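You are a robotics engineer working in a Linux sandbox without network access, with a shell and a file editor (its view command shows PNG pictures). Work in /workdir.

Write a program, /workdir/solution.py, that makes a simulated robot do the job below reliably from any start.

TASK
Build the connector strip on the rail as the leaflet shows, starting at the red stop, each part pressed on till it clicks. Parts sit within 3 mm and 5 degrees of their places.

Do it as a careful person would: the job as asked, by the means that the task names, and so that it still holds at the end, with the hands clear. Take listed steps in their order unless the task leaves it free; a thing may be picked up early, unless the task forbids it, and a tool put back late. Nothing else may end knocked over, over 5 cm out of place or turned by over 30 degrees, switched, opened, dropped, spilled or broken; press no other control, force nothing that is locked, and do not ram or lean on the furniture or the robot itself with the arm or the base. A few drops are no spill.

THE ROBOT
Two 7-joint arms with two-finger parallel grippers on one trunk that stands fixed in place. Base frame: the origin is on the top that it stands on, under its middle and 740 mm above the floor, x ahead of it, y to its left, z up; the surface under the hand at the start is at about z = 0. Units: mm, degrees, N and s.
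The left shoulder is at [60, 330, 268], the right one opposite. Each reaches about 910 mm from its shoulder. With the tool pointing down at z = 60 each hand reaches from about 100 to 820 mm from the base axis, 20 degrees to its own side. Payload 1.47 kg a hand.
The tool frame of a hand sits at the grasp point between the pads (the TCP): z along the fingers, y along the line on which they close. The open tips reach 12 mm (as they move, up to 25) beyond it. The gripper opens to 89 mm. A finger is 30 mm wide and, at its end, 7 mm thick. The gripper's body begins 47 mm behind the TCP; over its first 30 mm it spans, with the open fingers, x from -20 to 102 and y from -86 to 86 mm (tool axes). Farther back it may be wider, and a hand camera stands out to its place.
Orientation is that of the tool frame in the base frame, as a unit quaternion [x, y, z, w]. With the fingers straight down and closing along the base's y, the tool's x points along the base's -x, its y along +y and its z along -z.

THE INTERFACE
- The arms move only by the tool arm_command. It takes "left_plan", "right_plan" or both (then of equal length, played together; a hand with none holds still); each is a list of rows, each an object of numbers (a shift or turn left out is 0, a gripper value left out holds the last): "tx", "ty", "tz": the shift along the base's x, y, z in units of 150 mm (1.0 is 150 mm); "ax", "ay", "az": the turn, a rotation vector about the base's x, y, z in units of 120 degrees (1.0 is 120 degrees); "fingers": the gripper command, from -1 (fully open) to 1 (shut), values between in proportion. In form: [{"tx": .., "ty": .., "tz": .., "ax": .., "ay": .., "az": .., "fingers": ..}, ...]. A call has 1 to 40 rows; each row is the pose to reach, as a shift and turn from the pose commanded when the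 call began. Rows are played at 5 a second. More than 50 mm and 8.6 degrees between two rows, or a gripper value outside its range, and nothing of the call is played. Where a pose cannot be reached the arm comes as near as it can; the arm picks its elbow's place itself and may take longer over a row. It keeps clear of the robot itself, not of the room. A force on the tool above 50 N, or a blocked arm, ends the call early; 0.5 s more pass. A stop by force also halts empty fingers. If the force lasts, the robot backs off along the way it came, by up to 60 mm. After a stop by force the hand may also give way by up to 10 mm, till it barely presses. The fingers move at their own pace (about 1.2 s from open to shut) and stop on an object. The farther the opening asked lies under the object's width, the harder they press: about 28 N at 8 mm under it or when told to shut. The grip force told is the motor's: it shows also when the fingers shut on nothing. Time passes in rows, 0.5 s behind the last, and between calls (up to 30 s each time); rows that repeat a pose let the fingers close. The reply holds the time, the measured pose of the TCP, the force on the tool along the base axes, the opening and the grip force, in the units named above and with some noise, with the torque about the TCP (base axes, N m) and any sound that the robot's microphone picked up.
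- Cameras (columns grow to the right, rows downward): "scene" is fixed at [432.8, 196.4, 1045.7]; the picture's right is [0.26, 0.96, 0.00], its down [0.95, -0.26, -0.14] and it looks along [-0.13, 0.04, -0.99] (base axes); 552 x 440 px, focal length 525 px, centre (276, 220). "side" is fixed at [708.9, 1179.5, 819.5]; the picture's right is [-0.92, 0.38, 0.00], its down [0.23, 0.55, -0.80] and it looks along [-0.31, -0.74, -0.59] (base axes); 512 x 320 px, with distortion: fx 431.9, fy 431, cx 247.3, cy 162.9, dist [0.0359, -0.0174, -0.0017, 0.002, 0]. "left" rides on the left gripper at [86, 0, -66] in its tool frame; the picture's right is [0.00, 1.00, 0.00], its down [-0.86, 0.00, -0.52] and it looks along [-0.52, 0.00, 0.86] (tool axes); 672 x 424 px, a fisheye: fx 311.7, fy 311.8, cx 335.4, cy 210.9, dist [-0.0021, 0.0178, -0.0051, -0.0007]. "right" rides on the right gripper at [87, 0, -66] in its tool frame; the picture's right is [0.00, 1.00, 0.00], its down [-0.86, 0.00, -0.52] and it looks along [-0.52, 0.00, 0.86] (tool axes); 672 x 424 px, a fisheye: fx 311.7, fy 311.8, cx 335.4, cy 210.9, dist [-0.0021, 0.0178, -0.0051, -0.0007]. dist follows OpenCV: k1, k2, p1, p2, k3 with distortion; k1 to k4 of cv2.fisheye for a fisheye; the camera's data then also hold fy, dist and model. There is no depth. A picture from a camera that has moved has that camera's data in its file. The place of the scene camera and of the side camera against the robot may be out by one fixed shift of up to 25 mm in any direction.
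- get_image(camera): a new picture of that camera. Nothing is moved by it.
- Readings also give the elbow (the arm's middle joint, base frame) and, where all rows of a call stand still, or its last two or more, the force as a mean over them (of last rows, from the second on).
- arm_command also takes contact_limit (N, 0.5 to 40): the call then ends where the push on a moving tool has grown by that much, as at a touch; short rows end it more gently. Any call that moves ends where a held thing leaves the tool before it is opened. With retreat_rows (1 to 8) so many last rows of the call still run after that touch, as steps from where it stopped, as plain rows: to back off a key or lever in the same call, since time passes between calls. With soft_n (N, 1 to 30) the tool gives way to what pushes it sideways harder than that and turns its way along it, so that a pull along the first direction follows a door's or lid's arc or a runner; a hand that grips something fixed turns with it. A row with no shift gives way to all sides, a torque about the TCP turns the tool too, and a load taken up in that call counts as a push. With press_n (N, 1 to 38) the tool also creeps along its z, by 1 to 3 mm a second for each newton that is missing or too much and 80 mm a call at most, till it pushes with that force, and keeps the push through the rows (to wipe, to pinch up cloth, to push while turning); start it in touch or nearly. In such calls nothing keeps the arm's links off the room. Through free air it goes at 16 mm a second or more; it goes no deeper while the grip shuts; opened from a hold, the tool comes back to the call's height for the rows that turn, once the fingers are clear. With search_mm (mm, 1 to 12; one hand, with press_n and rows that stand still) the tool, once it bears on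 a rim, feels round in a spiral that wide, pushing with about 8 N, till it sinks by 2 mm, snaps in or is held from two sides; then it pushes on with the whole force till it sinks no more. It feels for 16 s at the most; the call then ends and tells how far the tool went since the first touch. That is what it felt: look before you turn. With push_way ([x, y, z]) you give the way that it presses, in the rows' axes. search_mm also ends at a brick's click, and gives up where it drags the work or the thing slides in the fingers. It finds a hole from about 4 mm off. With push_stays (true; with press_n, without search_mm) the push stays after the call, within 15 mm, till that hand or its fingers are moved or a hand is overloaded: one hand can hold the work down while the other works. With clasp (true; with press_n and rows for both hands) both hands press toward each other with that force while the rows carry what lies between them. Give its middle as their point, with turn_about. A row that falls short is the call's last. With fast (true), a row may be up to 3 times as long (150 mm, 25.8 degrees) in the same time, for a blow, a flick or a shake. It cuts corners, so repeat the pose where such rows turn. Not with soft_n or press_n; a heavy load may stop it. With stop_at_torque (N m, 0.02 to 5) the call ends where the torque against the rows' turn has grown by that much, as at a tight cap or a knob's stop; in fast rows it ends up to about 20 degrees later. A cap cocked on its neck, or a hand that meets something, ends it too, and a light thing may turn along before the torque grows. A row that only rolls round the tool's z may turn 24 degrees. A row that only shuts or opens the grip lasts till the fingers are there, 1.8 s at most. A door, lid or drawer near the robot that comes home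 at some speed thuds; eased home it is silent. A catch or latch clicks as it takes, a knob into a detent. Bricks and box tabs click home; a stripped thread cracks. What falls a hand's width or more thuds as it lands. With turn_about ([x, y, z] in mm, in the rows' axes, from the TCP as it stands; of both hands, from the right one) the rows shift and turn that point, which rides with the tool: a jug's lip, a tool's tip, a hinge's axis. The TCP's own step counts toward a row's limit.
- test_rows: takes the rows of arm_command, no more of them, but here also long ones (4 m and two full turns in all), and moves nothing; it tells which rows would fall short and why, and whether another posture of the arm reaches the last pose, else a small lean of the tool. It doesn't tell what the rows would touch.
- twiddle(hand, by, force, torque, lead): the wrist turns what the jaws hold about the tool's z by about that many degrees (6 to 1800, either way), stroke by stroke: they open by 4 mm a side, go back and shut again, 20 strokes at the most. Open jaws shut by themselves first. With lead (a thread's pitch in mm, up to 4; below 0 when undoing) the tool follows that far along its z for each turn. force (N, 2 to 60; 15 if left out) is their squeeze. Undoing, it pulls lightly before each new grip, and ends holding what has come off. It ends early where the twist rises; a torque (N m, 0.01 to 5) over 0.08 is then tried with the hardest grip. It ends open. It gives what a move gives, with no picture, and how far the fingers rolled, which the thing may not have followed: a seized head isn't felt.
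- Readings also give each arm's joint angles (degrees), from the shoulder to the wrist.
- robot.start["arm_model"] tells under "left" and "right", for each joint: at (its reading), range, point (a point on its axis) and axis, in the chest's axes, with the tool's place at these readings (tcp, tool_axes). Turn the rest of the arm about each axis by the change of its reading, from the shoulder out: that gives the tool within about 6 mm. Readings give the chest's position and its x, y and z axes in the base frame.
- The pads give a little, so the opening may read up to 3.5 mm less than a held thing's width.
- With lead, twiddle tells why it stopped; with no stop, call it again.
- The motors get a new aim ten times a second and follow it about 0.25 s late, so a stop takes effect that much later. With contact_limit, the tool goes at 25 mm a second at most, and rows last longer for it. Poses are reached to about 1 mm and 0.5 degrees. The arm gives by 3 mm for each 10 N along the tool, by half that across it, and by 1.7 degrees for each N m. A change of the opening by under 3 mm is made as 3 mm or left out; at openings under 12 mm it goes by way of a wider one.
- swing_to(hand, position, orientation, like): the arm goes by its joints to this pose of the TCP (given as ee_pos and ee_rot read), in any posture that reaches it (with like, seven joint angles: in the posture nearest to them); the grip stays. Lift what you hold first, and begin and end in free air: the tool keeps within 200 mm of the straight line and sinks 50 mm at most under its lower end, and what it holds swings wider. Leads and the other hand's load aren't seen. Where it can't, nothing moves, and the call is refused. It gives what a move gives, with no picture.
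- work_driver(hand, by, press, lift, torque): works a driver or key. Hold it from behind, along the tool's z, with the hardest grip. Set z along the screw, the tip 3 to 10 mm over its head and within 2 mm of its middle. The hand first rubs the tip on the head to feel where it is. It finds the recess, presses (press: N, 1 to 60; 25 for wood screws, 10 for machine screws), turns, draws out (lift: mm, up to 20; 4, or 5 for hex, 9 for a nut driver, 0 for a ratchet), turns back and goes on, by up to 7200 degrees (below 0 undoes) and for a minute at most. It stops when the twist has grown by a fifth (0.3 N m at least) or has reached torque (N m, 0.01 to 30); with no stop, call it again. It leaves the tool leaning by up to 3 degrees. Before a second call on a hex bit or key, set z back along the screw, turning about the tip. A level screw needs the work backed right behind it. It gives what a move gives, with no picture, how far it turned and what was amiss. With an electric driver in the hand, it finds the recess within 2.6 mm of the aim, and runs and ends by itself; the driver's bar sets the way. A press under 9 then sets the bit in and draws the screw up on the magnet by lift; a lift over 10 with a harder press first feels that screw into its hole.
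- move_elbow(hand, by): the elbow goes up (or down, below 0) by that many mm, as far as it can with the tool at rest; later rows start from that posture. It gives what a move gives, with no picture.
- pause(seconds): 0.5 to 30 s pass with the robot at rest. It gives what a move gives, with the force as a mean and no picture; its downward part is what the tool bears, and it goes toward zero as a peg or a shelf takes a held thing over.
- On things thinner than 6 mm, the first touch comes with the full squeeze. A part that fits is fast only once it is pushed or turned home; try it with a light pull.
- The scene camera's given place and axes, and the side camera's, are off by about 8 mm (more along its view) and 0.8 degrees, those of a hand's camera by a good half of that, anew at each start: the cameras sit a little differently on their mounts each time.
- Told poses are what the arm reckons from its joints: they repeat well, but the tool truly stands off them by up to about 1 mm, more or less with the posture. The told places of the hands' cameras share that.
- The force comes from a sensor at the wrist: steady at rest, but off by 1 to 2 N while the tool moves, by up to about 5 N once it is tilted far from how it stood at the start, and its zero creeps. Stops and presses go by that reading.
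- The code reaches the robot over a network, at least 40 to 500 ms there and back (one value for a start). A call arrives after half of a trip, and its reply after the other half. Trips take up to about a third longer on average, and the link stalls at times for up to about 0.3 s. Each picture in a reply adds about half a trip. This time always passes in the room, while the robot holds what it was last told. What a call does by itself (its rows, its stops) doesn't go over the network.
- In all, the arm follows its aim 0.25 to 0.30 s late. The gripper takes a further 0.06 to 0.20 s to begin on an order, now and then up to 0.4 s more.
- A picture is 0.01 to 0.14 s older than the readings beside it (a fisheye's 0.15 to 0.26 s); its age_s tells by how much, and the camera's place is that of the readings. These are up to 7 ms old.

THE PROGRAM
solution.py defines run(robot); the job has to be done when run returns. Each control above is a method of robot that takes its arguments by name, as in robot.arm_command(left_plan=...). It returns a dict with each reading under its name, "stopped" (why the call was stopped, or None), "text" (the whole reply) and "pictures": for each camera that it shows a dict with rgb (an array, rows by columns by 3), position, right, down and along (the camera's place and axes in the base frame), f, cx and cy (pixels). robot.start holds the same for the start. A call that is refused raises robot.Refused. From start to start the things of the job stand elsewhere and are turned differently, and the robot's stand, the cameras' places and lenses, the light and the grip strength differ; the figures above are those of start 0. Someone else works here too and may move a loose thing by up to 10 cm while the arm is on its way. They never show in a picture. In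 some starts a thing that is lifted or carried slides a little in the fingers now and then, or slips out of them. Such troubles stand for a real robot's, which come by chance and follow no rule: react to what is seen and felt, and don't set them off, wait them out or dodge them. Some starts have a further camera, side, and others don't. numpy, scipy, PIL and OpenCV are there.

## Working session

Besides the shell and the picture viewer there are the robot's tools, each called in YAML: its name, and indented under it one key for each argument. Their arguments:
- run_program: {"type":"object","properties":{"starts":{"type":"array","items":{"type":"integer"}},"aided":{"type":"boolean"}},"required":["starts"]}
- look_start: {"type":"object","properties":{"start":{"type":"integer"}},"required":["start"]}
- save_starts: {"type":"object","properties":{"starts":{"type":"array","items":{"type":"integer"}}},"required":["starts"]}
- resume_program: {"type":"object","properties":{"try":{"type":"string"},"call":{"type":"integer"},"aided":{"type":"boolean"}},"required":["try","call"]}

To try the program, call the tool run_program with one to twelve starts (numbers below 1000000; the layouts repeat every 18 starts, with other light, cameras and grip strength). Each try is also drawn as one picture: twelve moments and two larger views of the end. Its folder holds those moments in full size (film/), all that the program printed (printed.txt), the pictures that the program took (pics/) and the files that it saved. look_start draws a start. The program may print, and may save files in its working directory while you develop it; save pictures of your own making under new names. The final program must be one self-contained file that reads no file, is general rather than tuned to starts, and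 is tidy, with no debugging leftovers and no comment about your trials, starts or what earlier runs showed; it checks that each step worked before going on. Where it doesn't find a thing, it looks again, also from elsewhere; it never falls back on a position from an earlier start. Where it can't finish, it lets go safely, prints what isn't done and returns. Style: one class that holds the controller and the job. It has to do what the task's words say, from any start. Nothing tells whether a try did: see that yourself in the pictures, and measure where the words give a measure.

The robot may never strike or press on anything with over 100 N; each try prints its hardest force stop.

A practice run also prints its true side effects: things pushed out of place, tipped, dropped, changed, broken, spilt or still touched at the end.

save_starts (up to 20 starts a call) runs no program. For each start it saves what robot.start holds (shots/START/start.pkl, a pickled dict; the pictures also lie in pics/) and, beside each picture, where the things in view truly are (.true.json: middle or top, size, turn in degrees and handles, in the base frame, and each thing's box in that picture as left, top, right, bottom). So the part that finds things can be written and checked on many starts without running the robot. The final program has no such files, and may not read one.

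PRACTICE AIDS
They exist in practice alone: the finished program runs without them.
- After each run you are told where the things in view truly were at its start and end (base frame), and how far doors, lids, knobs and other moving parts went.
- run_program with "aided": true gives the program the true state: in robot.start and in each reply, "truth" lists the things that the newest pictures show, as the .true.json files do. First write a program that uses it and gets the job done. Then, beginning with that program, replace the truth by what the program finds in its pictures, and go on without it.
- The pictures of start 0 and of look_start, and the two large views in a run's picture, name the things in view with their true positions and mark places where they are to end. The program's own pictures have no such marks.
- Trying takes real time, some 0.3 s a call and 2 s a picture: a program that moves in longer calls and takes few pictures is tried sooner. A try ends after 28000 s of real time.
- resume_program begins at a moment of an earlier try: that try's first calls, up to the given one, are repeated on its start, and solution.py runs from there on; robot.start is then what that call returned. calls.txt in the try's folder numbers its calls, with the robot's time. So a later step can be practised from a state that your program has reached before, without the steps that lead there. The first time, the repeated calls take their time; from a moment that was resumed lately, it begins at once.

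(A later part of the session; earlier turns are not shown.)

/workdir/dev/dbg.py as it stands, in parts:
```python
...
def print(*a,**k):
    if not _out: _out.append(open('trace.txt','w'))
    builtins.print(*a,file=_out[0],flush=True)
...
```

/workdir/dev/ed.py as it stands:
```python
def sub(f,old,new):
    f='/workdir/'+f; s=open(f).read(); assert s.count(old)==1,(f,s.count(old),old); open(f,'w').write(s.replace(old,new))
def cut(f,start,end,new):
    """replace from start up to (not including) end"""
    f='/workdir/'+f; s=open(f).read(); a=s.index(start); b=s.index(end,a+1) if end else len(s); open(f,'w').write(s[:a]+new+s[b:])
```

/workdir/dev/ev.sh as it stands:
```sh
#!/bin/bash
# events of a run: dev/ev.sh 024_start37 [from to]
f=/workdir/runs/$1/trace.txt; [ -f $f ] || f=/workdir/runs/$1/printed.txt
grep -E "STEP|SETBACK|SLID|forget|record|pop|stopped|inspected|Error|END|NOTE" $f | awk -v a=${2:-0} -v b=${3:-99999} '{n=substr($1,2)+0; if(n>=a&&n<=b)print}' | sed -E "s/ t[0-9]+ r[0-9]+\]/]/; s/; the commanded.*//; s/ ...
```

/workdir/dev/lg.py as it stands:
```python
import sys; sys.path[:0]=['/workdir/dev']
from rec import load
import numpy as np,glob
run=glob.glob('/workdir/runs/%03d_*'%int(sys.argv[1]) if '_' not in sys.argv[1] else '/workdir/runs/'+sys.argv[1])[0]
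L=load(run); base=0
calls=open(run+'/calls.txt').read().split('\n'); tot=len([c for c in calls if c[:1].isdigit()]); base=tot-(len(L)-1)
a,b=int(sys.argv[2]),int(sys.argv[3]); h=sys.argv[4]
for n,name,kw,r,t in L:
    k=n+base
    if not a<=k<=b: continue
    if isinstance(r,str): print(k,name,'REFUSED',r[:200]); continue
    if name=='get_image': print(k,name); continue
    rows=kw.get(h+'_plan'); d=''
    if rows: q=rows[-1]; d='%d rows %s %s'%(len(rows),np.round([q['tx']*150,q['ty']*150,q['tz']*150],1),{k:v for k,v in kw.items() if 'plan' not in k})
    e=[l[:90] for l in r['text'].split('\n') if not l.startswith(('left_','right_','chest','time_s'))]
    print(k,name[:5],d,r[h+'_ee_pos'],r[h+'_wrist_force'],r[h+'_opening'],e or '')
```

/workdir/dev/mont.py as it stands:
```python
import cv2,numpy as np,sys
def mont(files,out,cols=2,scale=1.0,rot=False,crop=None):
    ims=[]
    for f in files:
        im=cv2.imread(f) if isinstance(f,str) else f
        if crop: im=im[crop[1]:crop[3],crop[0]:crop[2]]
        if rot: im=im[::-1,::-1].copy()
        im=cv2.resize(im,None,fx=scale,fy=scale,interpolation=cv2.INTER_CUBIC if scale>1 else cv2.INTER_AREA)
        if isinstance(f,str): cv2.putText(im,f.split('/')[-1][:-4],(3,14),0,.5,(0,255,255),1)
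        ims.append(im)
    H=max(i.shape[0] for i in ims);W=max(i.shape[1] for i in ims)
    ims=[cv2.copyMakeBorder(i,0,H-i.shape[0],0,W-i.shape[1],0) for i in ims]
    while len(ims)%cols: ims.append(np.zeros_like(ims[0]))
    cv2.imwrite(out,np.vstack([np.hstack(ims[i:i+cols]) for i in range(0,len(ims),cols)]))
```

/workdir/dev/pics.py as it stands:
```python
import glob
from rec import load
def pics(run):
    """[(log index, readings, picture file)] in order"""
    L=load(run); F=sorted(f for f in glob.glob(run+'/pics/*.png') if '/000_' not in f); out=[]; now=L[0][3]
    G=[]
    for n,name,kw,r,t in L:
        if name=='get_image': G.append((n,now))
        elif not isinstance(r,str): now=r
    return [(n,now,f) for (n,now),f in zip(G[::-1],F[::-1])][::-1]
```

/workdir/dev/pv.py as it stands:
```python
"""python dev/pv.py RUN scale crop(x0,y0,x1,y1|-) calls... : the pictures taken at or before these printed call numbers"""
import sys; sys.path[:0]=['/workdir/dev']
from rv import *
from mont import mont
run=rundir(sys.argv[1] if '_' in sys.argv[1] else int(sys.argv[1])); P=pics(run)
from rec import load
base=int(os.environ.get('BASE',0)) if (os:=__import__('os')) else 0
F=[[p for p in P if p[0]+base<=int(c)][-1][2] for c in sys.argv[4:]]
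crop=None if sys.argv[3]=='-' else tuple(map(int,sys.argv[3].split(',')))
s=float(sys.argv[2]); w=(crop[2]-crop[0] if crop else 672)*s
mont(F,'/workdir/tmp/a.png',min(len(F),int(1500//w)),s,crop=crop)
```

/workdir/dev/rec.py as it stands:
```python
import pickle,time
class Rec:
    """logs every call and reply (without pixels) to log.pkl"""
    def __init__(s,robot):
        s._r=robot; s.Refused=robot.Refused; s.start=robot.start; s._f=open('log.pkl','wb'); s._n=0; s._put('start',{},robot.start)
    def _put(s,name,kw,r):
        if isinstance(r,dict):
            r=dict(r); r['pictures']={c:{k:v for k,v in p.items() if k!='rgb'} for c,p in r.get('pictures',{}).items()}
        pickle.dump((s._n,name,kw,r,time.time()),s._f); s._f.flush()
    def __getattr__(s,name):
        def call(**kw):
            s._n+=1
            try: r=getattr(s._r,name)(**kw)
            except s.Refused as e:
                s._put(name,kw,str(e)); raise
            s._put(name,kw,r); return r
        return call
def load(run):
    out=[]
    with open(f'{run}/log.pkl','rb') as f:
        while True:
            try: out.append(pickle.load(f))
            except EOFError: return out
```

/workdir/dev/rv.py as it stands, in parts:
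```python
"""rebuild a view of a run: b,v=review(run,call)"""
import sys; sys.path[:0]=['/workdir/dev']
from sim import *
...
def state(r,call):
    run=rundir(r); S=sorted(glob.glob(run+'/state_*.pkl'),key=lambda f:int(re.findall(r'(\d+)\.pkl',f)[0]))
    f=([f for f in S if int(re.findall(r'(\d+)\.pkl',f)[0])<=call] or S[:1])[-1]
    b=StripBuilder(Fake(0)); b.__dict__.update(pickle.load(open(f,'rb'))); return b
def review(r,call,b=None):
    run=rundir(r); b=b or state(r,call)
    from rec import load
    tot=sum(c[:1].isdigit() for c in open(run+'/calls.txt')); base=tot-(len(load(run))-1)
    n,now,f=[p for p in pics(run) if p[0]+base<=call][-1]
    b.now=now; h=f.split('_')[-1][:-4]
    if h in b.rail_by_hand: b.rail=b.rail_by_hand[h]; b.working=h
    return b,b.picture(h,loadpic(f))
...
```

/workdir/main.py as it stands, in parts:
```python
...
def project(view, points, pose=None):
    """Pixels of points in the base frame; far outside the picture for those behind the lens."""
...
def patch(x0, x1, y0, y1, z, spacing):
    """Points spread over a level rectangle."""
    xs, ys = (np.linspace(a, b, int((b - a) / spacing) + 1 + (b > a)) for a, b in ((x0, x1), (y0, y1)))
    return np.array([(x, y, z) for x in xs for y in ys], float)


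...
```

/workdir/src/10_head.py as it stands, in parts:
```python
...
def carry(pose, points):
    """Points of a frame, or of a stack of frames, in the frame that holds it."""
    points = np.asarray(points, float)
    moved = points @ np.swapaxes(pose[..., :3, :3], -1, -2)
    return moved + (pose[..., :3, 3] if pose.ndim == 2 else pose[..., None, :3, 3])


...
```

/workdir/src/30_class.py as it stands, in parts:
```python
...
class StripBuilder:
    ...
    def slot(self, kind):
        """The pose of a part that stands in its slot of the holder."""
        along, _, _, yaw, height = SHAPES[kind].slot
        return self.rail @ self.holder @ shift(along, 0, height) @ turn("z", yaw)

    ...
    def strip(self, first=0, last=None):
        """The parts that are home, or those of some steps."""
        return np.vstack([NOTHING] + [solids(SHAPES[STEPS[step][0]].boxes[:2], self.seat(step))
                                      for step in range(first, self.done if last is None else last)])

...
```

run_program:
  starts: [54,56,59,47,48,43]
  aided: true

```text
start 54: the program ran to its end; ended at 4398 s after 2786 calls; force stops 0; side effects: none; picture: runs/025_start54/film.png
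truly, at the start (base frame, mm): end clamp middle [547.0, 443.0, 6.0], turned -18.0 degrees; phase terminal middle [315.0, 421.0, 8.0], turned -83.0 degrees; phase terminal middle [124.0, 246.0, 8.0], turned 131.0 degrees; phase terminal middle [417.0, 328.0, 8.0], turned -120.0 degrees; partition plate middle [267.0, 65.0, 34.0], turned -135.0 degrees; neutral terminal middle [248.0, 342.0, 8.0], turned -89.0 degrees; neutral terminal middle [481.0, 515.0, 8.0], turned -56.0 degrees; earth terminal middle [444.0, 235.0, 8.0], turned -60.0 degrees; earth terminal middle [69.0, 109.0, 8.0], turned 131.0 degrees; end clamp middle [386.0, 136.0, 6.0], turned 95.0 degrees; plug-in bridge middle [334.0, 183.0, 4.0], turned 126.0 degrees; plug-in bridge middle [310.0, -3.0, 4.0], turned 170.0 degrees; marker tag middle [82.0, -161.0, 6.0], turned 165.0 degrees; leaflet middle [578.0, 59.0, 133.0], turned -134.0 degrees
truly, at the end (base frame, mm): end clamp middle [236.0, 173.0, 41.0], turned -135.0 degrees; phase terminal middle [293.0, 229.0, 45.0], turned 45.0 degrees; phase terminal middle [304.0, 240.0, 45.0], turned 45.0 degrees; phase terminal middle [314.0, 251.0, 45.0], turned 45.0 degrees; partition plate middle [286.0, 222.0, 49.0], turned -135.0 degrees; neutral terminal middle [279.0, 215.0, 45.0], turned 45.0 degrees; neutral terminal middle [268.0, 204.0, 45.0], turned 45.0 degrees; earth terminal middle [257.0, 193.0, 45.0], turned -135.0 degrees; earth terminal middle [246.0, 182.0, 45.0], turned -135.0 degrees; end clamp middle [324.0, 261.0, 41.0], turned 45.0 degrees; plug-in bridge middle [304.0, 240.0, 72.0], turned 45.0 degrees; plug-in bridge middle [273.0, 210.0, 72.0], turned -135.0 degrees; marker tag middle [145.0, -57.0, 20.0], turned 44.0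 degrees; leaflet middle [578.0, 59.0, 133.0], turned -134.0 degrees
END 12 setbacks 14

start 56: the program ran to its end; ended at 1926 s after 1317 calls; force stops 0; side effects: none; picture: runs/025_start56/film.png
truly, at the start (base frame, mm): end clamp middle [439.0, 447.0, 6.0], turned -110.0 degrees; phase terminal middle [544.0, 398.0, 8.0], turned -165.0 degrees; phase terminal middle [384.0, 164.0, 8.0], turned -47.0 degrees; phase terminal middle [490.0, 235.0, 8.0], turned -119.0 degrees; partition plate middle [267.0, 65.0, 34.0], turned -135.0 degrees; neutral terminal middle [126.0, 130.0, 8.0], turned -113.0 degrees; neutral terminal middle [179.0, 247.0, 8.0], turned 141.0 degrees; earth terminal middle [225.0, 364.0, 8.0], turned 38.0 degrees; earth terminal middle [64.0, -112.0, 8.0], turned 65.0 degrees; end clamp middle [277.0, 315.0, 6.0], turned -171.0 degrees; plug-in bridge middle [321.0, 7.0, 4.0], turned 38.0 degrees; plug-in bridge middle [318.0, 124.0, 4.0], turned 170.0 degrees; marker tag middle [329.0, -161.0, 6.0], turned 122.0 degrees; leaflet middle [575.0, 8.0, 133.0], turned -140.0 degrees
truly, at the end (base frame, mm): end clamp middle [236.0, 173.0, 41.0], turned 45.0 degrees; phase terminal middle [293.0, 229.0, 45.0], turned 45.0 degrees; phase terminal middle [314.0, 251.0, 45.0], turned 45.0 degrees; phase terminal middle [304.0, 240.0, 45.0], turned -135.0 degrees; partition plate middle [286.0, 222.0, 49.0], turned -135.0 degrees; neutral terminal middle [268.0, 204.0, 45.0], turned 45.0 degrees; neutral terminal middle [279.0, 215.0, 45.0], turned -135.0 degrees; earth terminal middle [257.0, 193.0, 45.0], turned 45.0 degrees; earth terminal middle [246.0, 182.0, 45.0], turned -135.0 degrees; end clamp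 middle [324.0, 261.0, 41.0], turned 45.0 degrees; plug-in bridge middle [427.0, 181.0, 4.0], turned -58.0 degrees; plug-in bridge middle [318.0, 124.0, 4.0], turned 170.0 degrees; marker tag middle [329.0, -161.0, 6.0], turned 122.0 degrees; leaflet middle [575.0, 8.0, 133.0], turned -140.0 degrees
not done: step 7, the neutral terminal
not done: step 10, the end clamp
not done: step 11, the red bridge
not done: step 12, the blue bridge
not done: step 13, the marker tag
END 10 setbacks 3

start 59: the program ran to its end; ended at 4135 s after 2747 calls; force stops 0; side effects: none; picture: runs/025_start59/film.png
truly, at the start (base frame, mm): end clamp middle [308.0, 506.0, 6.0], turned 139.0 degrees; phase terminal middle [11.0, 134.0, 8.0], turned 168.0 degrees; phase terminal middle [373.0, 384.0, 8.0], turned -179.0 degrees; phase terminal middle [278.0, 354.0, 8.0], turned -30.0 degrees; partition plate middle [293.0, 85.0, 34.0], turned -90.0 degrees; neutral terminal middle [375.0, -82.0, 8.0], turned 127.0 degrees; neutral terminal middle [222.0, 496.0, 8.0], turned -68.0 degrees; earth terminal middle [369.0, 215.0, 8.0], turned -95.0 degrees; earth terminal middle [138.0, 234.0, 26.0], turned 174.0 degrees; end clamp middle [376.0, -195.0, 6.0], turned 15.0 degrees; plug-in bridge middle [261.0, 192.0, 4.0], turned 45.0 degrees; plug-in bridge middle [86.0, 106.0, 4.0], turned 159.0 degrees; marker tag middle [154.0, -149.0, 6.0], turned 71.0 degrees; leaflet middle [546.0, 132.0, 133.0], turned -85.0 degrees
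truly, at the end (base frame, mm): end clamp middle [195.0, 264.0, 41.0], turned 90.0 degrees; phase terminal middle [195.0, 234.0, 45.0], turned 90.0 degrees; phase terminal middle [195.0, 219.0, 45.0], turned 90.0 degrees; phase terminal middle [195.0, 250.0, 45.0], turned -90.0 degrees; partition plate middle [195.0, 209.0, 49.0], turned -90.0 degrees; neutral terminal middle [195.0, 184.0, 45.0], turned 90.0 degrees; neutral terminal middle [195.0, 199.0, 45.0], turned 90.0 degrees; earth terminal middle [195.0, 153.0, 45.0], turned 90.0 degrees; earth terminal middle [195.0, 168.0, 45.0], turned -90.0 degrees; end clamp middle [195.0, 139.0, 41.0], turned 90.0 degrees; plug-in bridge middle [195.0, 234.0, 72.0], turned -90.0 degrees; plug-in bridge middle [195.0, 191.0, 72.0], turned -90.0 degrees; marker tag middle [293.0, -88.0, 20.0], turned -90.0 degrees; leaflet middle [546.0, 132.0, 133.0], turned -85.0 degrees
END 12 setbacks 14

start 47: the program ran to its end; ended at 1446 s after 778 calls; force stops 0; side effects: none; picture: runs/025_start47/film.png
truly, at the start (base frame, mm): end clamp middle [336.0, 95.0, 6.0], turned 12.0 degrees; phase terminal middle [174.0, 87.0, 8.0], turned -77.0 degrees; phase terminal middle [288.0, 22.0, 8.0], turned 104.0 degrees; phase terminal middle [348.0, 182.0, 8.0], turned -115.0 degrees; partition plate middle [293.0, -215.0, 34.0], turned -90.0 degrees; neutral terminal middle [293.0, -57.0, 8.0], turned 0.0 degrees; neutral terminal middle [385.0, -117.0, 8.0], turned -80.0 degrees; earth terminal middle [120.0, -10.0, 8.0], turned 93.0 degrees; earth terminal middle [2.0, -233.0, 8.0], turned 0.0 degrees; end clamp middle [66.0, -129.0, 6.0], turned 23.0 degrees; plug-in bridge middle [277.0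, -136.0, 4.0], turned 101.0 degrees; plug-in bridge middle [113.0, -448.0, 4.0], turned 128.0 degrees; marker tag middle [228.0, -437.0, 6.0], turned 168.0 degrees; leaflet middle [554.0, -1.0, 133.0], turned -83.0 degrees
truly, at the end (base frame, mm): end clamp middle [336.0, 95.0, 6.0], turned 12.0 degrees; phase terminal middle [195.0, -66.0, 45.0], turned 90.0 degrees; phase terminal middle [195.0, -50.0, 45.0], turned -90.0 degrees; phase terminal middle [195.0, -81.0, 45.0], turned -90.0 degrees; partition plate middle [195.0, -91.0, 49.0], turned -90.0 degrees; neutral terminal middle [195.0, -101.0, 45.0], turned -90.0 degrees; neutral terminal middle [195.0, -116.0, 45.0], turned -90.0 degrees; earth terminal middle [308.0, 52.0, 27.0], turned 0.0 degrees; earth terminal middle [195.0, -132.0, 45.0], turned 90.0 degrees; end clamp middle [195.0, -36.0, 41.0], turned -90.0 degrees; plug-in bridge middle [277.0, -136.0, 4.0], turned 101.0 degrees; plug-in bridge middle [113.0, -448.0, 4.0], turned 128.0 degrees; marker tag middle [228.0, -437.0, 6.0], turned 168.0 degrees; leaflet middle [554.0, -1.0, 133.0], turned -83.0 degrees
END 8 setbacks 14

start 48: the program ran to its end; ended at 959 s after 606 calls; force stops 0; side effects: none; picture: runs/025_start48/film.png
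truly, at the start (base frame, mm): end clamp middle [237.0, 374.0, 6.0], turned -136.0 degrees; phase terminal middle [136.0, 442.0, 8.0], turned -77.0 degrees; phase terminal middle [71.0, 222.0, 8.0], turned 75.0 degrees; phase terminal middle [277.0, 519.0, 8.0], turned -119.0 degrees; partition plate middle [293.0, 85.0, 34.0], turned -90.0 degrees; neutral terminal middle [296.0, 294.0, 8.0], turned -79.0 degrees; neutral terminal middle [384.0, 310.0, 8.0], turned 86.0 degrees; earth terminal middle [32.0, 131.0, 8.0], turned 140.0 degrees; earth terminal middle [289.0, -194.0, 8.0], turned 94.0 degrees; end clamp middle [143.0, -82.0, 6.0], turned 88.0 degrees; plug-in bridge middle [398.0, 86.0, 4.0], turned -90.0 degrees; plug-in bridge middle [160.0, 39.0, 4.0], turned -167.0 degrees; marker tag middle [375.0, -45.0, 6.0], turned -65.0 degrees; leaflet middle [563.0, 148.0, 133.0], turned -79.0 degrees
truly, at the end (base frame, mm): end clamp middle [195.0, 264.0, 41.0], turned -90.0 degrees; phase terminal middle [195.0, 219.0, 45.0], turned -90.0 degrees; phase terminal middle [195.0, 250.0, 45.0], turned -90.0 degrees; phase terminal middle [195.0, 234.0, 45.0], turned -90.0 degrees; partition plate middle [195.0, 209.0, 49.0], turned -90.0 degrees; neutral terminal middle [433.0, 102.0, 27.0], turned -112.0 degrees; neutral terminal middle [195.0, 199.0, 45.0], turned -90.0 degrees; earth terminal middle [32.0, 131.0, 8.0], turned 140.0 degrees; earth terminal middle [289.0, -194.0, 8.0], turned 94.0 degrees; end clamp middle [143.0, -82.0, 6.0], turned 88.0 degrees; plug-in bridge middle [398.0, 86.0, 4.0], turned -90.0 degrees; plug-in bridge middle [160.0, 39.0, 4.0], turned -167.0 degrees; marker tag middle [375.0, -45.0, 6.0], turned -65.0 degrees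; leaflet middle [563.0, 148.0, 133.0], turned -79.0 degrees
END 6 setbacks 14

start 43: the program ran to its end; ended at 5717 s after 2953 calls; force stops 0; side effects: none; picture: runs/025_start43/film.png
truly, at the start (base frame, mm): end clamp middle [539.0, 345.0, 6.0], turned -36.0 degrees; phase terminal middle [395.0, 104.0, 8.0], turned 26.0 degrees; phase terminal middle [478.0, 295.0, 8.0], turned 154.0 degrees; phase terminal middle [298.0, 389.0, 8.0], turned 75.0 degrees; partition plate middle [267.0, 65.0, 34.0], turned -135.0 degrees; neutral terminal middle [114.0, 55.0, 8.0], turned 149.0 degrees; neutral terminal middle [464.0, 154.0, 8.0], turned 55.0 degrees; earth terminal middle [431.0, 370.0, 8.0], turned 158.0 degrees; earth terminal middle [52.0, 123.0, 8.0], turned -162.0 degrees; end clamp middle [400.0, 228.0, 6.0], turned 37.0 degrees; plug-in bridge middle [253.0, 316.0, 4.0], turned -8.0 degrees; plug-in bridge middle [191.0, -144.0, 4.0], turned 115.0 degrees; marker tag middle [287.0, 108.0, 7.0], turned 45.0 degrees; leaflet middle [553.0, -14.0, 133.0], turned -142.0 degrees
truly, at the end (base frame, mm): end clamp middle [236.0, 173.0, 41.0], turned 45.0 degrees; phase terminal middle [304.0, 240.0, 45.0], turned -135.0 degrees; phase terminal middle [293.0, 229.0, 45.0], turned 45.0 degrees; phase terminal middle [314.0, 251.0, 45.0], turned 45.0 degrees; partition plate middle [286.0, 222.0, 49.0], turned -135.0 degrees; neutral terminal middle [268.0, 204.0, 45.0], turned -135.0 degrees; neutral terminal middle [279.0, 215.0, 45.0], turned 45.0 degrees; earth terminal middle [246.0, 182.0, 45.0], turned 45.0 degrees; earth terminal middle [257.0, 193.0, 45.0], turned 45.0 degrees; end clamp middle [324.0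, 261.0, 41.0], turned -135.0 degrees; plug-in bridge middle [304.0, 240.0, 72.0], turned 45.0 degrees; plug-in bridge middle [273.0, 210.0, 72.0], turned -135.0 degrees; marker tag middle [145.0, -57.0, 20.0], turned 45.0 degrees; leaflet middle [553.0, -14.0, 133.0], turned -142.0 degrees
END 12 setbacks 14
```

```bash
cd /workdir; for s in 54 59 43; do echo "== $s"; dev/ev.sh 025_start$s | grep -A400 "STEP 10" | head -28; done
```

```text
== 54
[770] STEP 10 red bridge lay right 30>30 [334 183 4] [407 359 4]
[795] STEP 10 red bridge stand right 60>30 [408 346 4] [227 27 6]
[848] STEP 10 red bridge seat right 0>0 [227 27 20] [302 240 57]
[877] STEP 11 blue bridge lay left 0>0 [310 -3 4] [ 226 -110 4]
[904] STEP 11 blue bridge lay left 15>15 [ 235 -100 4] [277 -60 4]
[924] STEP 11 blue bridge stand right 65>25 [285 -49 4] [182 -20 6]
[959] STEP 11 blue bridge seat right 0>0 [182 -20 19] [272 210 57]
[990] STEP 12 marker tag stand left 60>30 [ 80 -161 5] [144 -57 6]
[1023] STEP 12 marker tag seat left 0>0 [144 -57 21] [237 172 49]
[1027] forget measure_loose marker tag [144 -57 21]
[1027] SETBACK the part is not where it was
[1191] SETBACK no marker tag was found
[1325] SETBACK no marker tag was found
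[1447] SETBACK no marker tag was found
[1572] SETBACK no marker tag was found
[1710] SETBACK no marker tag was found
[1858] SETBACK no marker tag was found
[2009] SETBACK no marker tag was found
[2138] SETBACK no marker tag was found
[2266] SETBACK no marker tag was found
[2382] SETBACK no marker tag was found
[2506] SETBACK no marker tag was found
[2653] SETBACK no marker tag was found
[2786] SETBACK no marker tag was found
RuntimeError: no marker tag was found
[2786] END 12
== 59
[770] STEP 10 red bridge stand right 60>30 [262 191 4] [294 31 6]
[803] STEP 10 red bridge seat right 0>0 [294 31 19] [196 234 56]
[835] STEP 11 blue bridge lay right 0>0 [ 86 106 4] [181 24 4]
[856] STEP 11 blue bridge stand right 60>30 [195 23 4] [294 -36 6]
[884] STEP 11 blue bridge seat right 0>0 [294 -36 19] [196 191 56]
[939] STEP 12 marker tag lay left 0>0 [ 153 -149 5] [146 -86 5]
[965] STEP 12 marker tag stand left 60>30 [157 -95 6] [293 -88 6]
[991] STEP 12 marker tag seat right 0>0 [293 -88 21] [195 139 49]
[1002] forget measure_loose marker tag [293 -88 21]
[1002] SETBACK the part is not where it was
[1182] SETBACK no marker tag was found
[1334] SETBACK no marker tag was found
[1459] SETBACK no marker tag was found
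[1594] SETBACK no marker tag was found
[1729] SETBACK no marker tag was found
[1873] SETBACK no marker tag was found
[2004] SETBACK no marker tag was found
[2155] SETBACK no marker tag was found
[2311] SETBACK no marker tag was found
[2444] SETBACK no marker tag was found
[2597] SETBACK no marker tag was found
[2747] SETBACK no marker tag was found
RuntimeError: no marker tag was found
[2747] END 12
== 43
[784] STEP 10 red bridge lay right 15>15 [253 319 4] [458 304 4]
[806] STEP 10 red bridge stand right 60>30 [460 290 4] [229 27 6]
[833] STEP 10 red bridge seat right 0>0 [229 27 20] [304 241 57]
[866] STEP 11 blue bridge lay left 0>0 [ 190 -145 4] [400 190 4]
[891] STEP 11 blue bridge stand left 65>25 [412 195 4] [180 -20 6]
[920] STEP 11 blue bridge seat left 0>0 [180 -20 19] [273 210 56]
[956] STEP 12 marker tag lay right 15>15 [334 72 5] [372 110 5]
[978] STEP 12 marker tag stand left 60>30 [364 97 6] [145 -57 6]
[1009] STEP 12 marker tag seat left 0>0 [145 -57 21] [236 173 49]
[1013] forget measure_loose marker tag [145 -57 21]
[1013] SETBACK the part is not where it was
[1178] SETBACK no marker tag was found
[1327] SETBACK no marker tag was found
[1448] SETBACK no marker tag was found
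[1623] SETBACK no marker tag was found
[1756] SETBACK no marker tag was found
[1909] SETBACK no marker tag was found
[2083] SETBACK no marker tag was found
[2235] SETBACK no marker tag was found
[2379] SETBACK no marker tag was found
[2521] SETBACK no marker tag was found
[2669] SETBACK no marker tag was found
[2808] SETBACK no marker tag was found
[2953] SETBACK no marker tag was found
RuntimeError: no marker tag was found
[2953] END 12
```

```bash
cd /workdir; for s in 56 47 48; do echo "== $s"; dev/ev.sh 025_start$s | tail -42 | head -26; done
```

```text
== 56
[543] record neutral [720 249 8] mark 0.90 reach 409
[543] STEP 6 neutral stand left 60>30 [720 249 8] [508 194 0]
[569] STEP 6 neutral seat right 0>0 [508 194 26] [268 204 17]
[608] STEP 7 earth stand left 60>30 [224 366 7] [445 157 0]
[634] STEP 7 earth seat right 0>0 [445 157 26] [258 193 17]
[677] STEP 8 earth lay left 0>0 [ 64 -108 7] [563 469 8]
[703] STEP 8 earth stand left 60>30 [572 445 8] [445 157 0]
[718] arm_command ['stopped in row 3 (left hand): the held thing left the tool
[718] SETBACK the part slipped out of the fingers
[723] record earth [459 198 7] mark 0.89 reach 316
[723] STEP 8 earth stand left 30>60 [459 198 7] [427 204 0]
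[743] STEP 8 earth seat right 0>0 [427 204 26] [247 182 17]
[785] STEP 9 end clamp stand right 60>30 [440 448 6] [381 68 0]
[805] STEP 9 end clamp seat right 0>0 [381 68 22] [235 174 17]
[845] STEP 10 red bridge lay right 0>0 [318 10 4] [437 187 4]
[865] STEP 10 red bridge lay right 0>0 [426 180 4] [437 187 4]
[885] STEP 10 red bridge lay right 0>0 [426 180 4] [437 187 4]
[905] STEP 10 red bridge lay right 0>0 [426 180 4] [437 187 4]
[924] STEP 10 red bridge lay right 0>0 [426 180 4] [437 187 4]
[945] STEP 10 red bridge lay right 0>0 [426 180 4] [437 187 4]
[966] STEP 10 red bridge lay right 0>0 [426 180 4] [437 187 4]
[987] STEP 10 red bridge lay right 0>0 [426 180 4] [437 187 4]
[1007] STEP 10 red bridge lay right 0>0 [426 180 4] [437 187 4]
[1027] STEP 10 red bridge lay right 0>0 [426 180 4] [437 187 4]
[1046] STEP 10 red bridge lay right 0>0 [426 180 4] [437 187 4]
[1066] STEP 10 red bridge lay right 0>0 [426 180 4] [437 187 4]
== 47
[207] STEP 2 phase lay right 0>0 [175 86 8] [158 88 8]
[222] SETBACK the part slipped out of the fingers
[223] arm_command ['stopped in row 1 (right hand): the held thing left the tool
[227] record phase [176 77 8] mark 0.94 reach 331
[227] STEP 2 phase stand right 60>30 [176 77 8] [251 88 0]
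[251] STEP 2 phase seat right 0>0 [251 88 26] [197 -66 17]
[289] STEP 3 phase stand left 30>60 [349 182 7] [251 88 0]
[338] STEP 3 phase seat left 0>0 [251 88 26] [195 -81 17]
[376] STEP 4 partition plate seat left 0>0 [ 294 -213 34] [195 -91 17]
[393] SLID [-0.5 -0.1 7 ] rv[ 0.2 1 -0 ]
[412] STEP 5 neutral stand left 30>60 [294 -58 7] [251 88 0]
[435] STEP 5 neutral seat left 0>0 [251 88 26] [ 195 -100 17]
[476] arm_command ['heard: pop']
[484] STEP 6 neutral stand left 30>60 [ 387 -119 8] [251 88 0]
[504] STEP 6 neutral seat left 0>0 [251 88 26] [ 196 -116 17]
[539] STEP 7 earth lay left 15>15 [121 -10 6] [158 88 8]
[563] STEP 7 earth stand left 60>30 [182 78 8] [251 88 0]
[584] STEP 7 earth seat left 0>0 [251 88 26] [ 196 -131 17]
[596] arm_command ['stopped in row 7 (left hand): the held thing left the tool
[596] SETBACK the part slipped out of the fingers
[601] record earth [271 55 7] mark 0.91 reach 332
[601] STEP 7 earth stand left 30>60 [271 55 7] [400 -48 0]
[622] STEP 7 earth seat left 0>0 [400 -48 26] [ 196 -131 17]
[640] swing_to ['stopped (left hand): the held thing left the tool
[640] SETBACK the part slipped out of the fingers
[645] record earth [308 51 27] mark 0.69 reach 419
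== 48
[42] STEP 0 end clamp lay left 30>30 [236 375 6] [322 431 6]
[63] STEP 0 end clamp stand right 60>30 [328 410 6] [365 214 0]
[110] STEP 0 end clamp seat right 0>0 [365 214 22] [196 264 17]
[150] STEP 1 phase lay right 15>15 [ 71 221 7] [ 396 -105 8]
[171] STEP 1 phase stand right 30>60 [ 416 -122 8] [ 423 -156 0]
[191] STEP 1 phase seat right 0>0 [ 423 -156 26] [196 250 17]
[233] STEP 2 phase lay left 30>30 [135 442 8] [275 657 8]
[245] forget measure_loose phase [135 443 8]
[245] SETBACK the part is not where it was
[250] record phase [154 535 8] mark 0.93 reach 317
[250] STEP 2 phase lay left 30>30 [276 519 8] [321 434 8]
[269] STEP 2 phase stand right 60>30 [328 410 8] [365 214 0]
[295] STEP 2 phase seat right 0>0 [365 214 26] [196 234 17]
[333] STEP 3 phase lay left 30>30 [154 535 8] [321 434 8]
[348] arm_command ['stopped in row 6 (left hand): the held thing left the tool
[348] SETBACK the part slipped out of the fingers
[353] record phase [153 542 8] mark 0.85 reach 326
[353] STEP 3 phase lay left 30>30 [153 542 8] [321 434 8]
[373] STEP 3 phase stand right 60>30 [328 410 8] [365 214 0]
[399] STEP 3 phase seat right 0>0 [365 214 26] [196 219 17]
[435] STEP 4 partition plate seat right 0>0 [292 87 34] [196 209 17]
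[454] record end clamp [145 -78 6] mark 0.74 reach 423
[483] STEP 5 neutral stand right 30>60 [296 295 7] [347 192 0]
[506] STEP 5 neutral seat right 0>0 [347 192 26] [196 199 17]
[519] swing_to ['stopped (right hand): the held thing left the tool
[519] SETBACK the part slipped out of the fingers
```

```bash
cd /workdir; sed -n '/^\[1023/,/^\[1027.*SETB/p' runs/025_start54/trace.txt | cut -c1-200; for s in 54 59 43; do grep -B2 "forget measure_loose marker" runs/025_start$s/trace.txt | grep -o "fit[0-9]*" | tail -1; done > tmp/l.txt; python - <<'E'
import sys; sys.path.insert(0,'dev')
from mont import mont
F=[f'runs/025_start{s}/{l.strip()}.jpg' for s,l in zip((54,59,43),open('tmp/l.txt'))]
mont(F,'tmp/a.png',3,0.8)
E
for s in 47 48; do echo "== $s"; dev/ev.sh 025_start$s | tail -17 | head -8; done
```

```text
[1023 t1506 r1823] STEP 12 marker tag seat left 0>0 [144. -57.  21.] [237. 172.  49.]
   fit084 err [-0.1  0.   1. ] was [0.8 1.2 1. ] measure_loose marker tag d [-0.9 -1.2 -0. ] rv [ 0.  -0.  -0.5] sup 0.16
[1027 t1510 r1828]    forget measure_loose marker tag [144. -57.  21.]
[1027 t1510 r1828] SETBACK the part is not where it was
== 47
[645] record earth [308 51 27] mark 0.69 reach 419
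[655] inspected end clamp [336.3 94.8 5.4] n [-0.01 0.02 1 ]
[655] STEP 7 earth lay left 30>30 [ 3 -235 7] [395 -40 8]
[689] STEP 7 earth stand right 60>30 [394 -14 8] [363 -17 0]
[708] SETBACK something lies at the part's next place
[719] record earth [368 1 25] mark 0.72 reach 353
[729] inspected earth [308 51.2 25.8] n [ 1 0 -0.06]
[729] STEP 7 earth seat left 0>0 [368 1 25] [ 196 -132 17]
== 48
[519] SETBACK the part slipped out of the fingers
[523] record neutral [434 103 27] mark 0.69 reach 394
[523] STEP 5 neutral stand left 30>60 [384 310 7] [322 178 0]
[549] STEP 5 neutral seat right 0>0 [322 178 26] [195 200 17]
[595] SETBACK the neutral cannot be reached
[597] SETBACK the neutral cannot be reached
[598] SETBACK the neutral cannot be reached
[599] SETBACK the neutral cannot be reached
```

View /workdir/tmp/a.png

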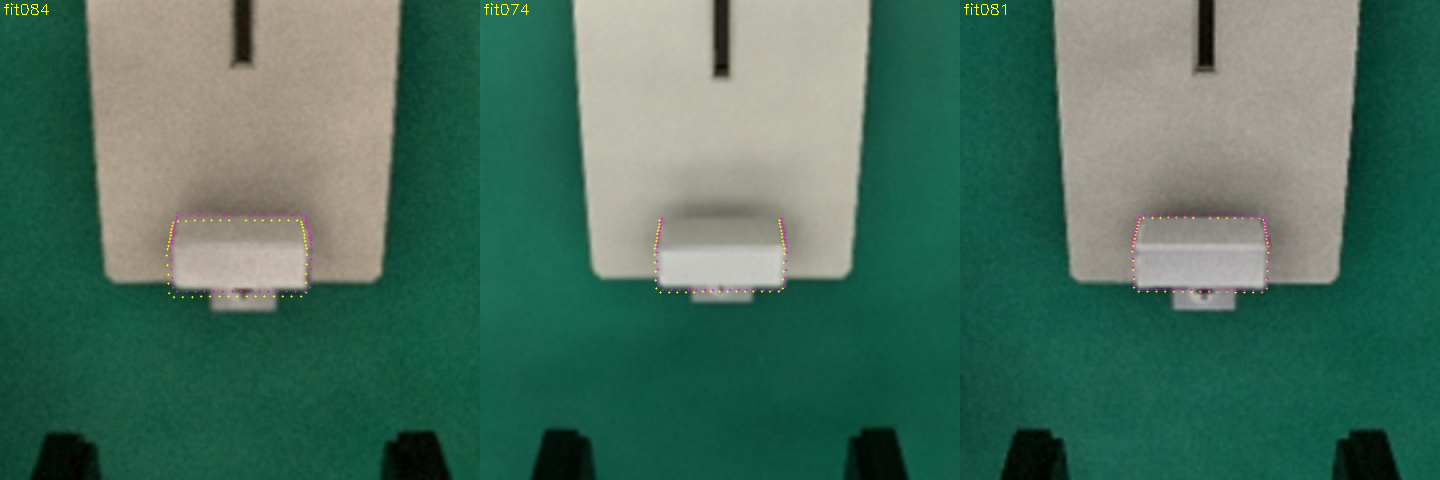

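```bash
cd /workdir; cat > tmp/tint.py <<'E'
import sys; sys.path[:0]=['/workdir/dev']
from rv import *
from mont import mont
ims=[]
for s,call in ((54,1027),(59,1002),(43,1013)):
    b,v=review('025_start%d'%s,call,state('025_start%d'%s,call-2))
    L=np.log(cv2.GaussianBlur(v.rgb,(0,0),1.0)+8); cold=L[...,2]-L[...,0]
    def at(P):
        px=np.rint(project(v,P)).astype(int); x=cold[px[:,1],px[:,0]]; return '%.3f±%.3f L%.2f'%(x.mean(),x.std(),L[px[:,1],px[:,0],1].mean())
    T=b.slot('marker tag'); H=b.rail@b.holder
    print(s,'tag top',at(carry(T,patch(-12,12,-3,3,30,1))),'holder',at(carry(H,patch(20,70,10,28,17.5,2))),'near',at(carry(H,patch(72,80,-12,12,17.5,1))))
    c=project(v,carry(T,(0,0,20))).astype(int)
    im=np.clip((cold-np.median(cold[v.labels==1]))*800+128,0,255).astype(np.uint8)
    ims.append(cv2.resize(im[c[1]-90:c[1]+50,c[0]-80:c[0]+80],None,fx=3,fy=3))
cv2.imwrite('tmp/a.png',np.hstack(ims))
E
python tmp/tint.py
```

```text
Traceback (most recent call last):
  File "/workdir/tmp/tint.py", line 11, in <module>
    print(s,'tag top',at(carry(T,patch(-12,12,-3,3,30,1))),'holder',at(carry(H,patch(20,70,10,28,17.5,2))),'near',at(carry(H,patch(72,80,-12,12,17.5,1))))
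                      ~~^^^^^^^^^^^^^^^^^^^^^^^^^^^^^^^^^^
  File "/workdir/tmp/tint.py", line 9, in at
    px=np.rint(project(v,P)).astype(int); x=cold[px[:,1],px[:,0]]; return '%.3f±%.3f L%.2f'%(x.mean(),x.std(),L[px[:,1],px[:,0],1].mean())
                                            ~~~~^^^^^^^^^^^^^^^^^
IndexError: index -1125 is out of bounds for axis 0 with size 424
```

View /workdir/tmp/a.png

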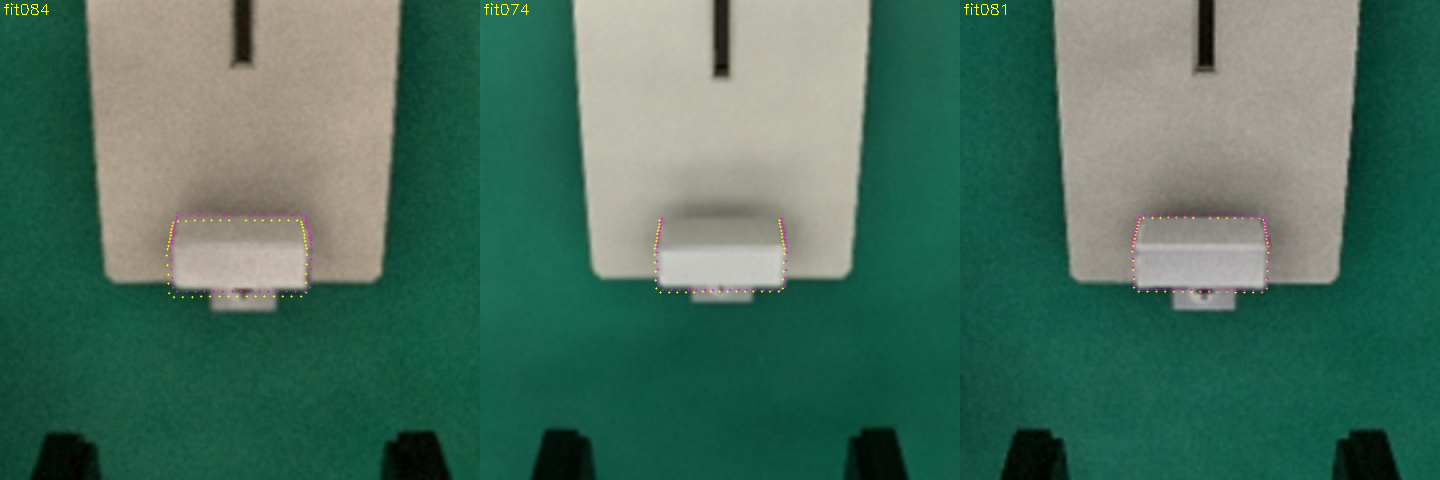

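```bash
cd /workdir; ls runs/025_start54/pics/*.png | wc -l; ls runs/025_start54/pics/*.png | sed -n '1,12p;$p'; sed -n '1,14p' runs/025_start54/calls.txt | cut -c1-120; grep -c get_image runs/025_start54/calls.txt; cat runs/025_start54/pics/$(ls runs/025_start54/pics | grep json | sed -n 30p) | head -c 600; du -sh runs; df -h . | tail -1
```

```text
564
runs/025_start54/pics/000_left.png
runs/025_start54/pics/000_right.png
runs/025_start54/pics/000_scene.png
runs/025_start54/pics/000_side.png
runs/025_start54/pics/010_right.png
runs/025_start54/pics/013_right.png
runs/025_start54/pics/018_right.png
runs/025_start54/pics/022_right.png
runs/025_start54/pics/026_right.png
runs/025_start54/pics/031_right.png
runs/025_start54/pics/035_right.png
runs/025_start54/pics/038_right.png
runs/025_start54/pics/999_right.png
1 1.9 s arm_command
2 3.1 s arm_command
3 8.0 s swing_to
4 10.9 s swing_to
5 12.0 s arm_command
6 13.5 s swing_to
7 14.6 s pause
8 14.7 s get_image
9 16.3 s swing_to
10 17.5 s pause
11 17.6 s get_image
12 20.4 s swing_to
13 23.0 s swing_to
14 24.1 s pause
560
{"position": [277.6, 288.4, 227.9], "right": [-1.0, 0.0027, -0.0024], "down": [0.003, 0.9905, -0.1374], "along": [0.0021, -0.1374, -0.9905], "f": 311.7, "cx": 335.4, "cy": 210.9, "fy": 311.8, "dist": [-0.0021, 0.0178, -0.0051, -0.0007], "model": "fisheye", "age_s": 0.194}2.0G	runs
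/dev/vda        252G  3.5G   78G   5% /
```

```bash
cd /workdir; python - <<'E'
import sys; sys.path.insert(0,'dev')
from ed import *
sub('dev/pics.py',"F=sorted(f for f in glob.glob(run+'/pics/*.png') if '/000_' not in f)","F=sorted((f for f in glob.glob(run+'/pics/*.png') if '/000_' not in f),key=lambda f:int(f.split('/')[-1].split('_')[0]))")
sub('dev/rv.py',"""    tot=sum(c[:1].isdigit() for c in open(run+'/calls.txt')); base=tot-(len(load(run))-1)
""","""    base=0
""")
sub('dev/lg.py',"base=tot-(len(L)-1)","base=0")
E
python tmp/tint.py
```

```text
54 tag top -0.121±0.005 L5.23 holder -0.193±0.006 L5.13 near -0.206±0.007 L4.90
59 tag top -0.023±0.007 L5.30 holder -0.098±0.003 L5.27 near -0.100±0.003 L5.06
43 tag top -0.011±0.010 L5.18 holder -0.091±0.005 L5.11 near -0.107±0.008 L4.84
```

View /workdir/tmp/a.png

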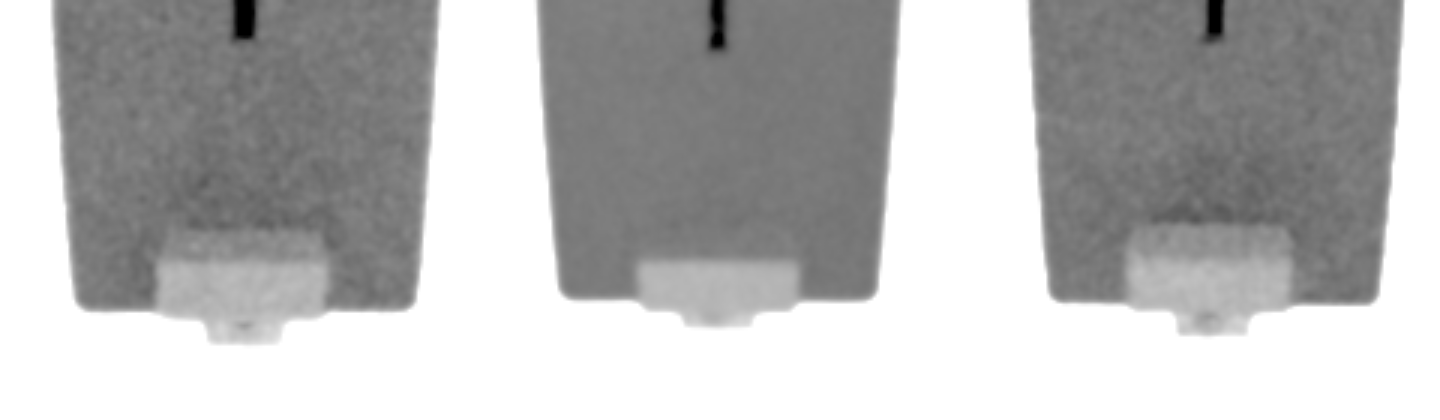

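```bash
cd /workdir; sed -n '/^\[45[0-9]/,/^\[484/p' runs/025_start47/trace.txt | cut -c1-110 | tail -32; echo; grep -h -B1 "heard: snap" runs/025_start*/trace.txt | grep -c press; for s in 54 56 59 47 48 43; do grep -A1 "heard: snap" runs/025_start$s/trace.txt | grep " at " | sed -E 's/.*\] +([a-z_]+) at.*F \[(.*)\] T.*/\1 \2/' | awk '{printf "%s:%d/%d ", substr($1,1,7),$4,sqrt($2*$2+$3*$3)}'; echo; done
```

```text
[456 t798 r980]    enter_rail at [ 3.8  0.3 30.9] F [-0.3  0.1 -1. ] T [-0.02 -0.06  0.  ]
[462 t807 r992]    enter_rail at [ 3.4 -0.1 20.8] F [-0.5 -0.5 -0.5] T [-0.01 -0.1   0.  ]
[463 t808 r994]    enter_rail at [ 1.3 -0.3 21.3] F [-1.6 -1.5 -0.8] T [-0.04 -0.05 -0.01]
[464 t810 r996]    enter_rail at [ 1.2 -0.4 21.4] F [ 0.4 -1.9 -0.6] T [-0.12 -0.12  0.  ]
[465 t811 r999]    enter_rail at [ 0.6 -0.2 21.2] F [ 1.5 -1.8 -1. ] T [-0.11 -0.15  0.01]
[466 t813 r1003]    press at [ 0.7 -0.2 19.8] F [ 0.9 -2.   0.7] T [-0.14 -0.19  0.01]
[467 t816 r1007]    press at [ 0.7 -0.2 19.7] F [-0.6 -1.5  6.5] T [-0.11 -0.01 -0.01]
[468 t818 r1010]    press at [ 1.3 -0.3 19.5] F [-2.8 -2.5 12.5] T [-0.14  0.14 -0.01]
[469 t820 r1014]    press at [ 1.6 -0.4 19.5] F [-3.8 -2.6 18.1] T [-0.15  0.22  0.  ]
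[470 t822 r1017]    press at [ 1.7 -0.4 19.3] F [-5.5 -2.3 23.5] T [-0.12  0.37  0.02]
[471 t824 r1020] arm_command ['heard: snap']
[471 t824 r1020]    press at [ 1.1 -0.6 18.4] F [-6.5 -3.8 27.2] T [-0.04  0.35 -0.01]
[472 t826 r1023]    press at [ 1.3 -0.5 18.4] F [3.3 0.4 9.1] T [ 0.04  0.11 -0.05]
[473 t827 r1026]    press at [ 1.2 -0.5 18.4] F [5.3 0.2 3.4] T [ 0.02 -0.02 -0.01]
[474 t829 r1028]    press at [ 1.2 -0.5 18.4] F [ 7.3  0.8 -0.7] T [ 0.04 -0.1   0.  ]
[476 t833 r1032] arm_command ['heard: pop']
[480 t842 r1039]    press at [  1.7  -0.2 105. ] F [-0.6 -0.3  5.2] T [ 0.01 -0.05 -0.01]
[481 t844 r1041] arm_command ['heard: snap']
[481 t844 r1041]    press at [  1.6  -0.6 103.8] F [-3.  -1.7 10.2] T [0.   0.12 0.  ]
[482 t845 r1042]    press at [  1.3  -0.7 103.8] F [1.1 0.1 3.6] T [ 0.04 -0.04  0.  ]
[483 t847 r1044]    press at [  1.   -0.1 103.9] F [ 1.2 -1.   2.2] T [-0.   -0.05 -0.01]
[484 t849 r1046] STEP 6 neutral terminal stand left 30>60 [ 387. -119.    8.] [251.  88.   0.]

61
press:26/9 press:19/10 press:22/8 press:17/7 press:15/8 press:28/9 press:15/7 press:27/11 press:27/10 press:28/11 press:10/2 press:7/1 
press:28/9 press:21/9 press:22/10 press:21/11 press:26/10 press:29/11 press:18/10 press:31/11 press:24/11 press:28/13 
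press:19/10 press:19/9 press:19/9 press:23/10 press:27/10 press:23/10 press:21/10 press:25/12 press:30/10 press:4/2 press:9/3 press:7/1 
press:31/11 press:16/9 press:21/10 press:24/8 press:12/5 press:27/7 press:10/3 press:17/6 press:26/7 
press:19/11 press:25/8 press:15/9 press:15/9 press:23/9 press:30/11 
press:14/7 press:15/8 press:21/5 press:31/9 press:22/9 press:16/7 press:29/9 press:25/9 press:31/9 press:29/11 press:11/5 press:15/4 
```

```bash
cd /workdir; python dev/pv.py 025_start56 1.5 - 9999; sed -n '/STEP 10 red bridge seat/,/STEP 11/p' runs/025_start54/trace.txt | cut -c1-120
```

```text
[848 t1254 r1570] STEP 10 red bridge seat right 0>0 [227.  27.  20.] [302. 240.  57.]
   fit070 err [-0.5  0.   0.5] was [-0.5 -1.3  0.5] measure_loose red bridge d [ 0.   1.3 -0. ] rv [ 0.   0.  -0.5] sup 
   fit071 err [-0.6  0.3  0.5] was [-0.5  0.   0.5] measure_loose red bridge d [-0.1  0.3 -0. ] rv [0.  0.  0.1] sup 0.8
   fit072 err [-0.  -0.3  1.4] was [-0.  -0.4  0.5] fit_held red bridge d [0.1 0.1 0.9] rv [-0.   4.9 -0.1] sup 0.34
[868 t1279 r1598]    enter_slot at [-35.5   0.3  66.2] F [-2.7 -0.3  0.8] T [0.17 0.06 0.05]
[869 t1280 r1600]    enter_slot at [-35.4  -0.1  63.6] F [-2.7  0.   0.9] T [0.15 0.16 0.05]
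[870 t1281 r1602]    enter_slot at [-35.3   0.1  61.3] F [-3.   0.   0.7] T [0.14 0.1  0.05]
[871 t1283 r1605]    press at [-35.4   0.1  60.3] F [-1.5  0.5  3.1] T [0.21 0.09 0.05]
[872 t1285 r1607]    press at [-35.7   0.1  59.9] F [ 0.6 -0.   7.2] T [ 0.17 -0.01  0.05]
[873 t1287 r1609] arm_command ['heard: snap']
[873 t1287 r1609]    press at [-35.8   0.2  59. ] F [ 2.1  1.5 10.5] T [0.21 0.03 0.05]
[874 t1288 r1610]    press at [-35.8   0.2  59. ] F [-1.   0.1  5.6] T [0.18 0.09 0.05]
[875 t1290 r1612]    press at [-35.8   0.2  59. ] F [-2.7 -0.6  2.4] T [0.13 0.24 0.05]
[877 t1293 r1615] STEP 11 blue bridge lay left 0>0 [310.  -3.   4.] [ 226. -110.    4.]
```

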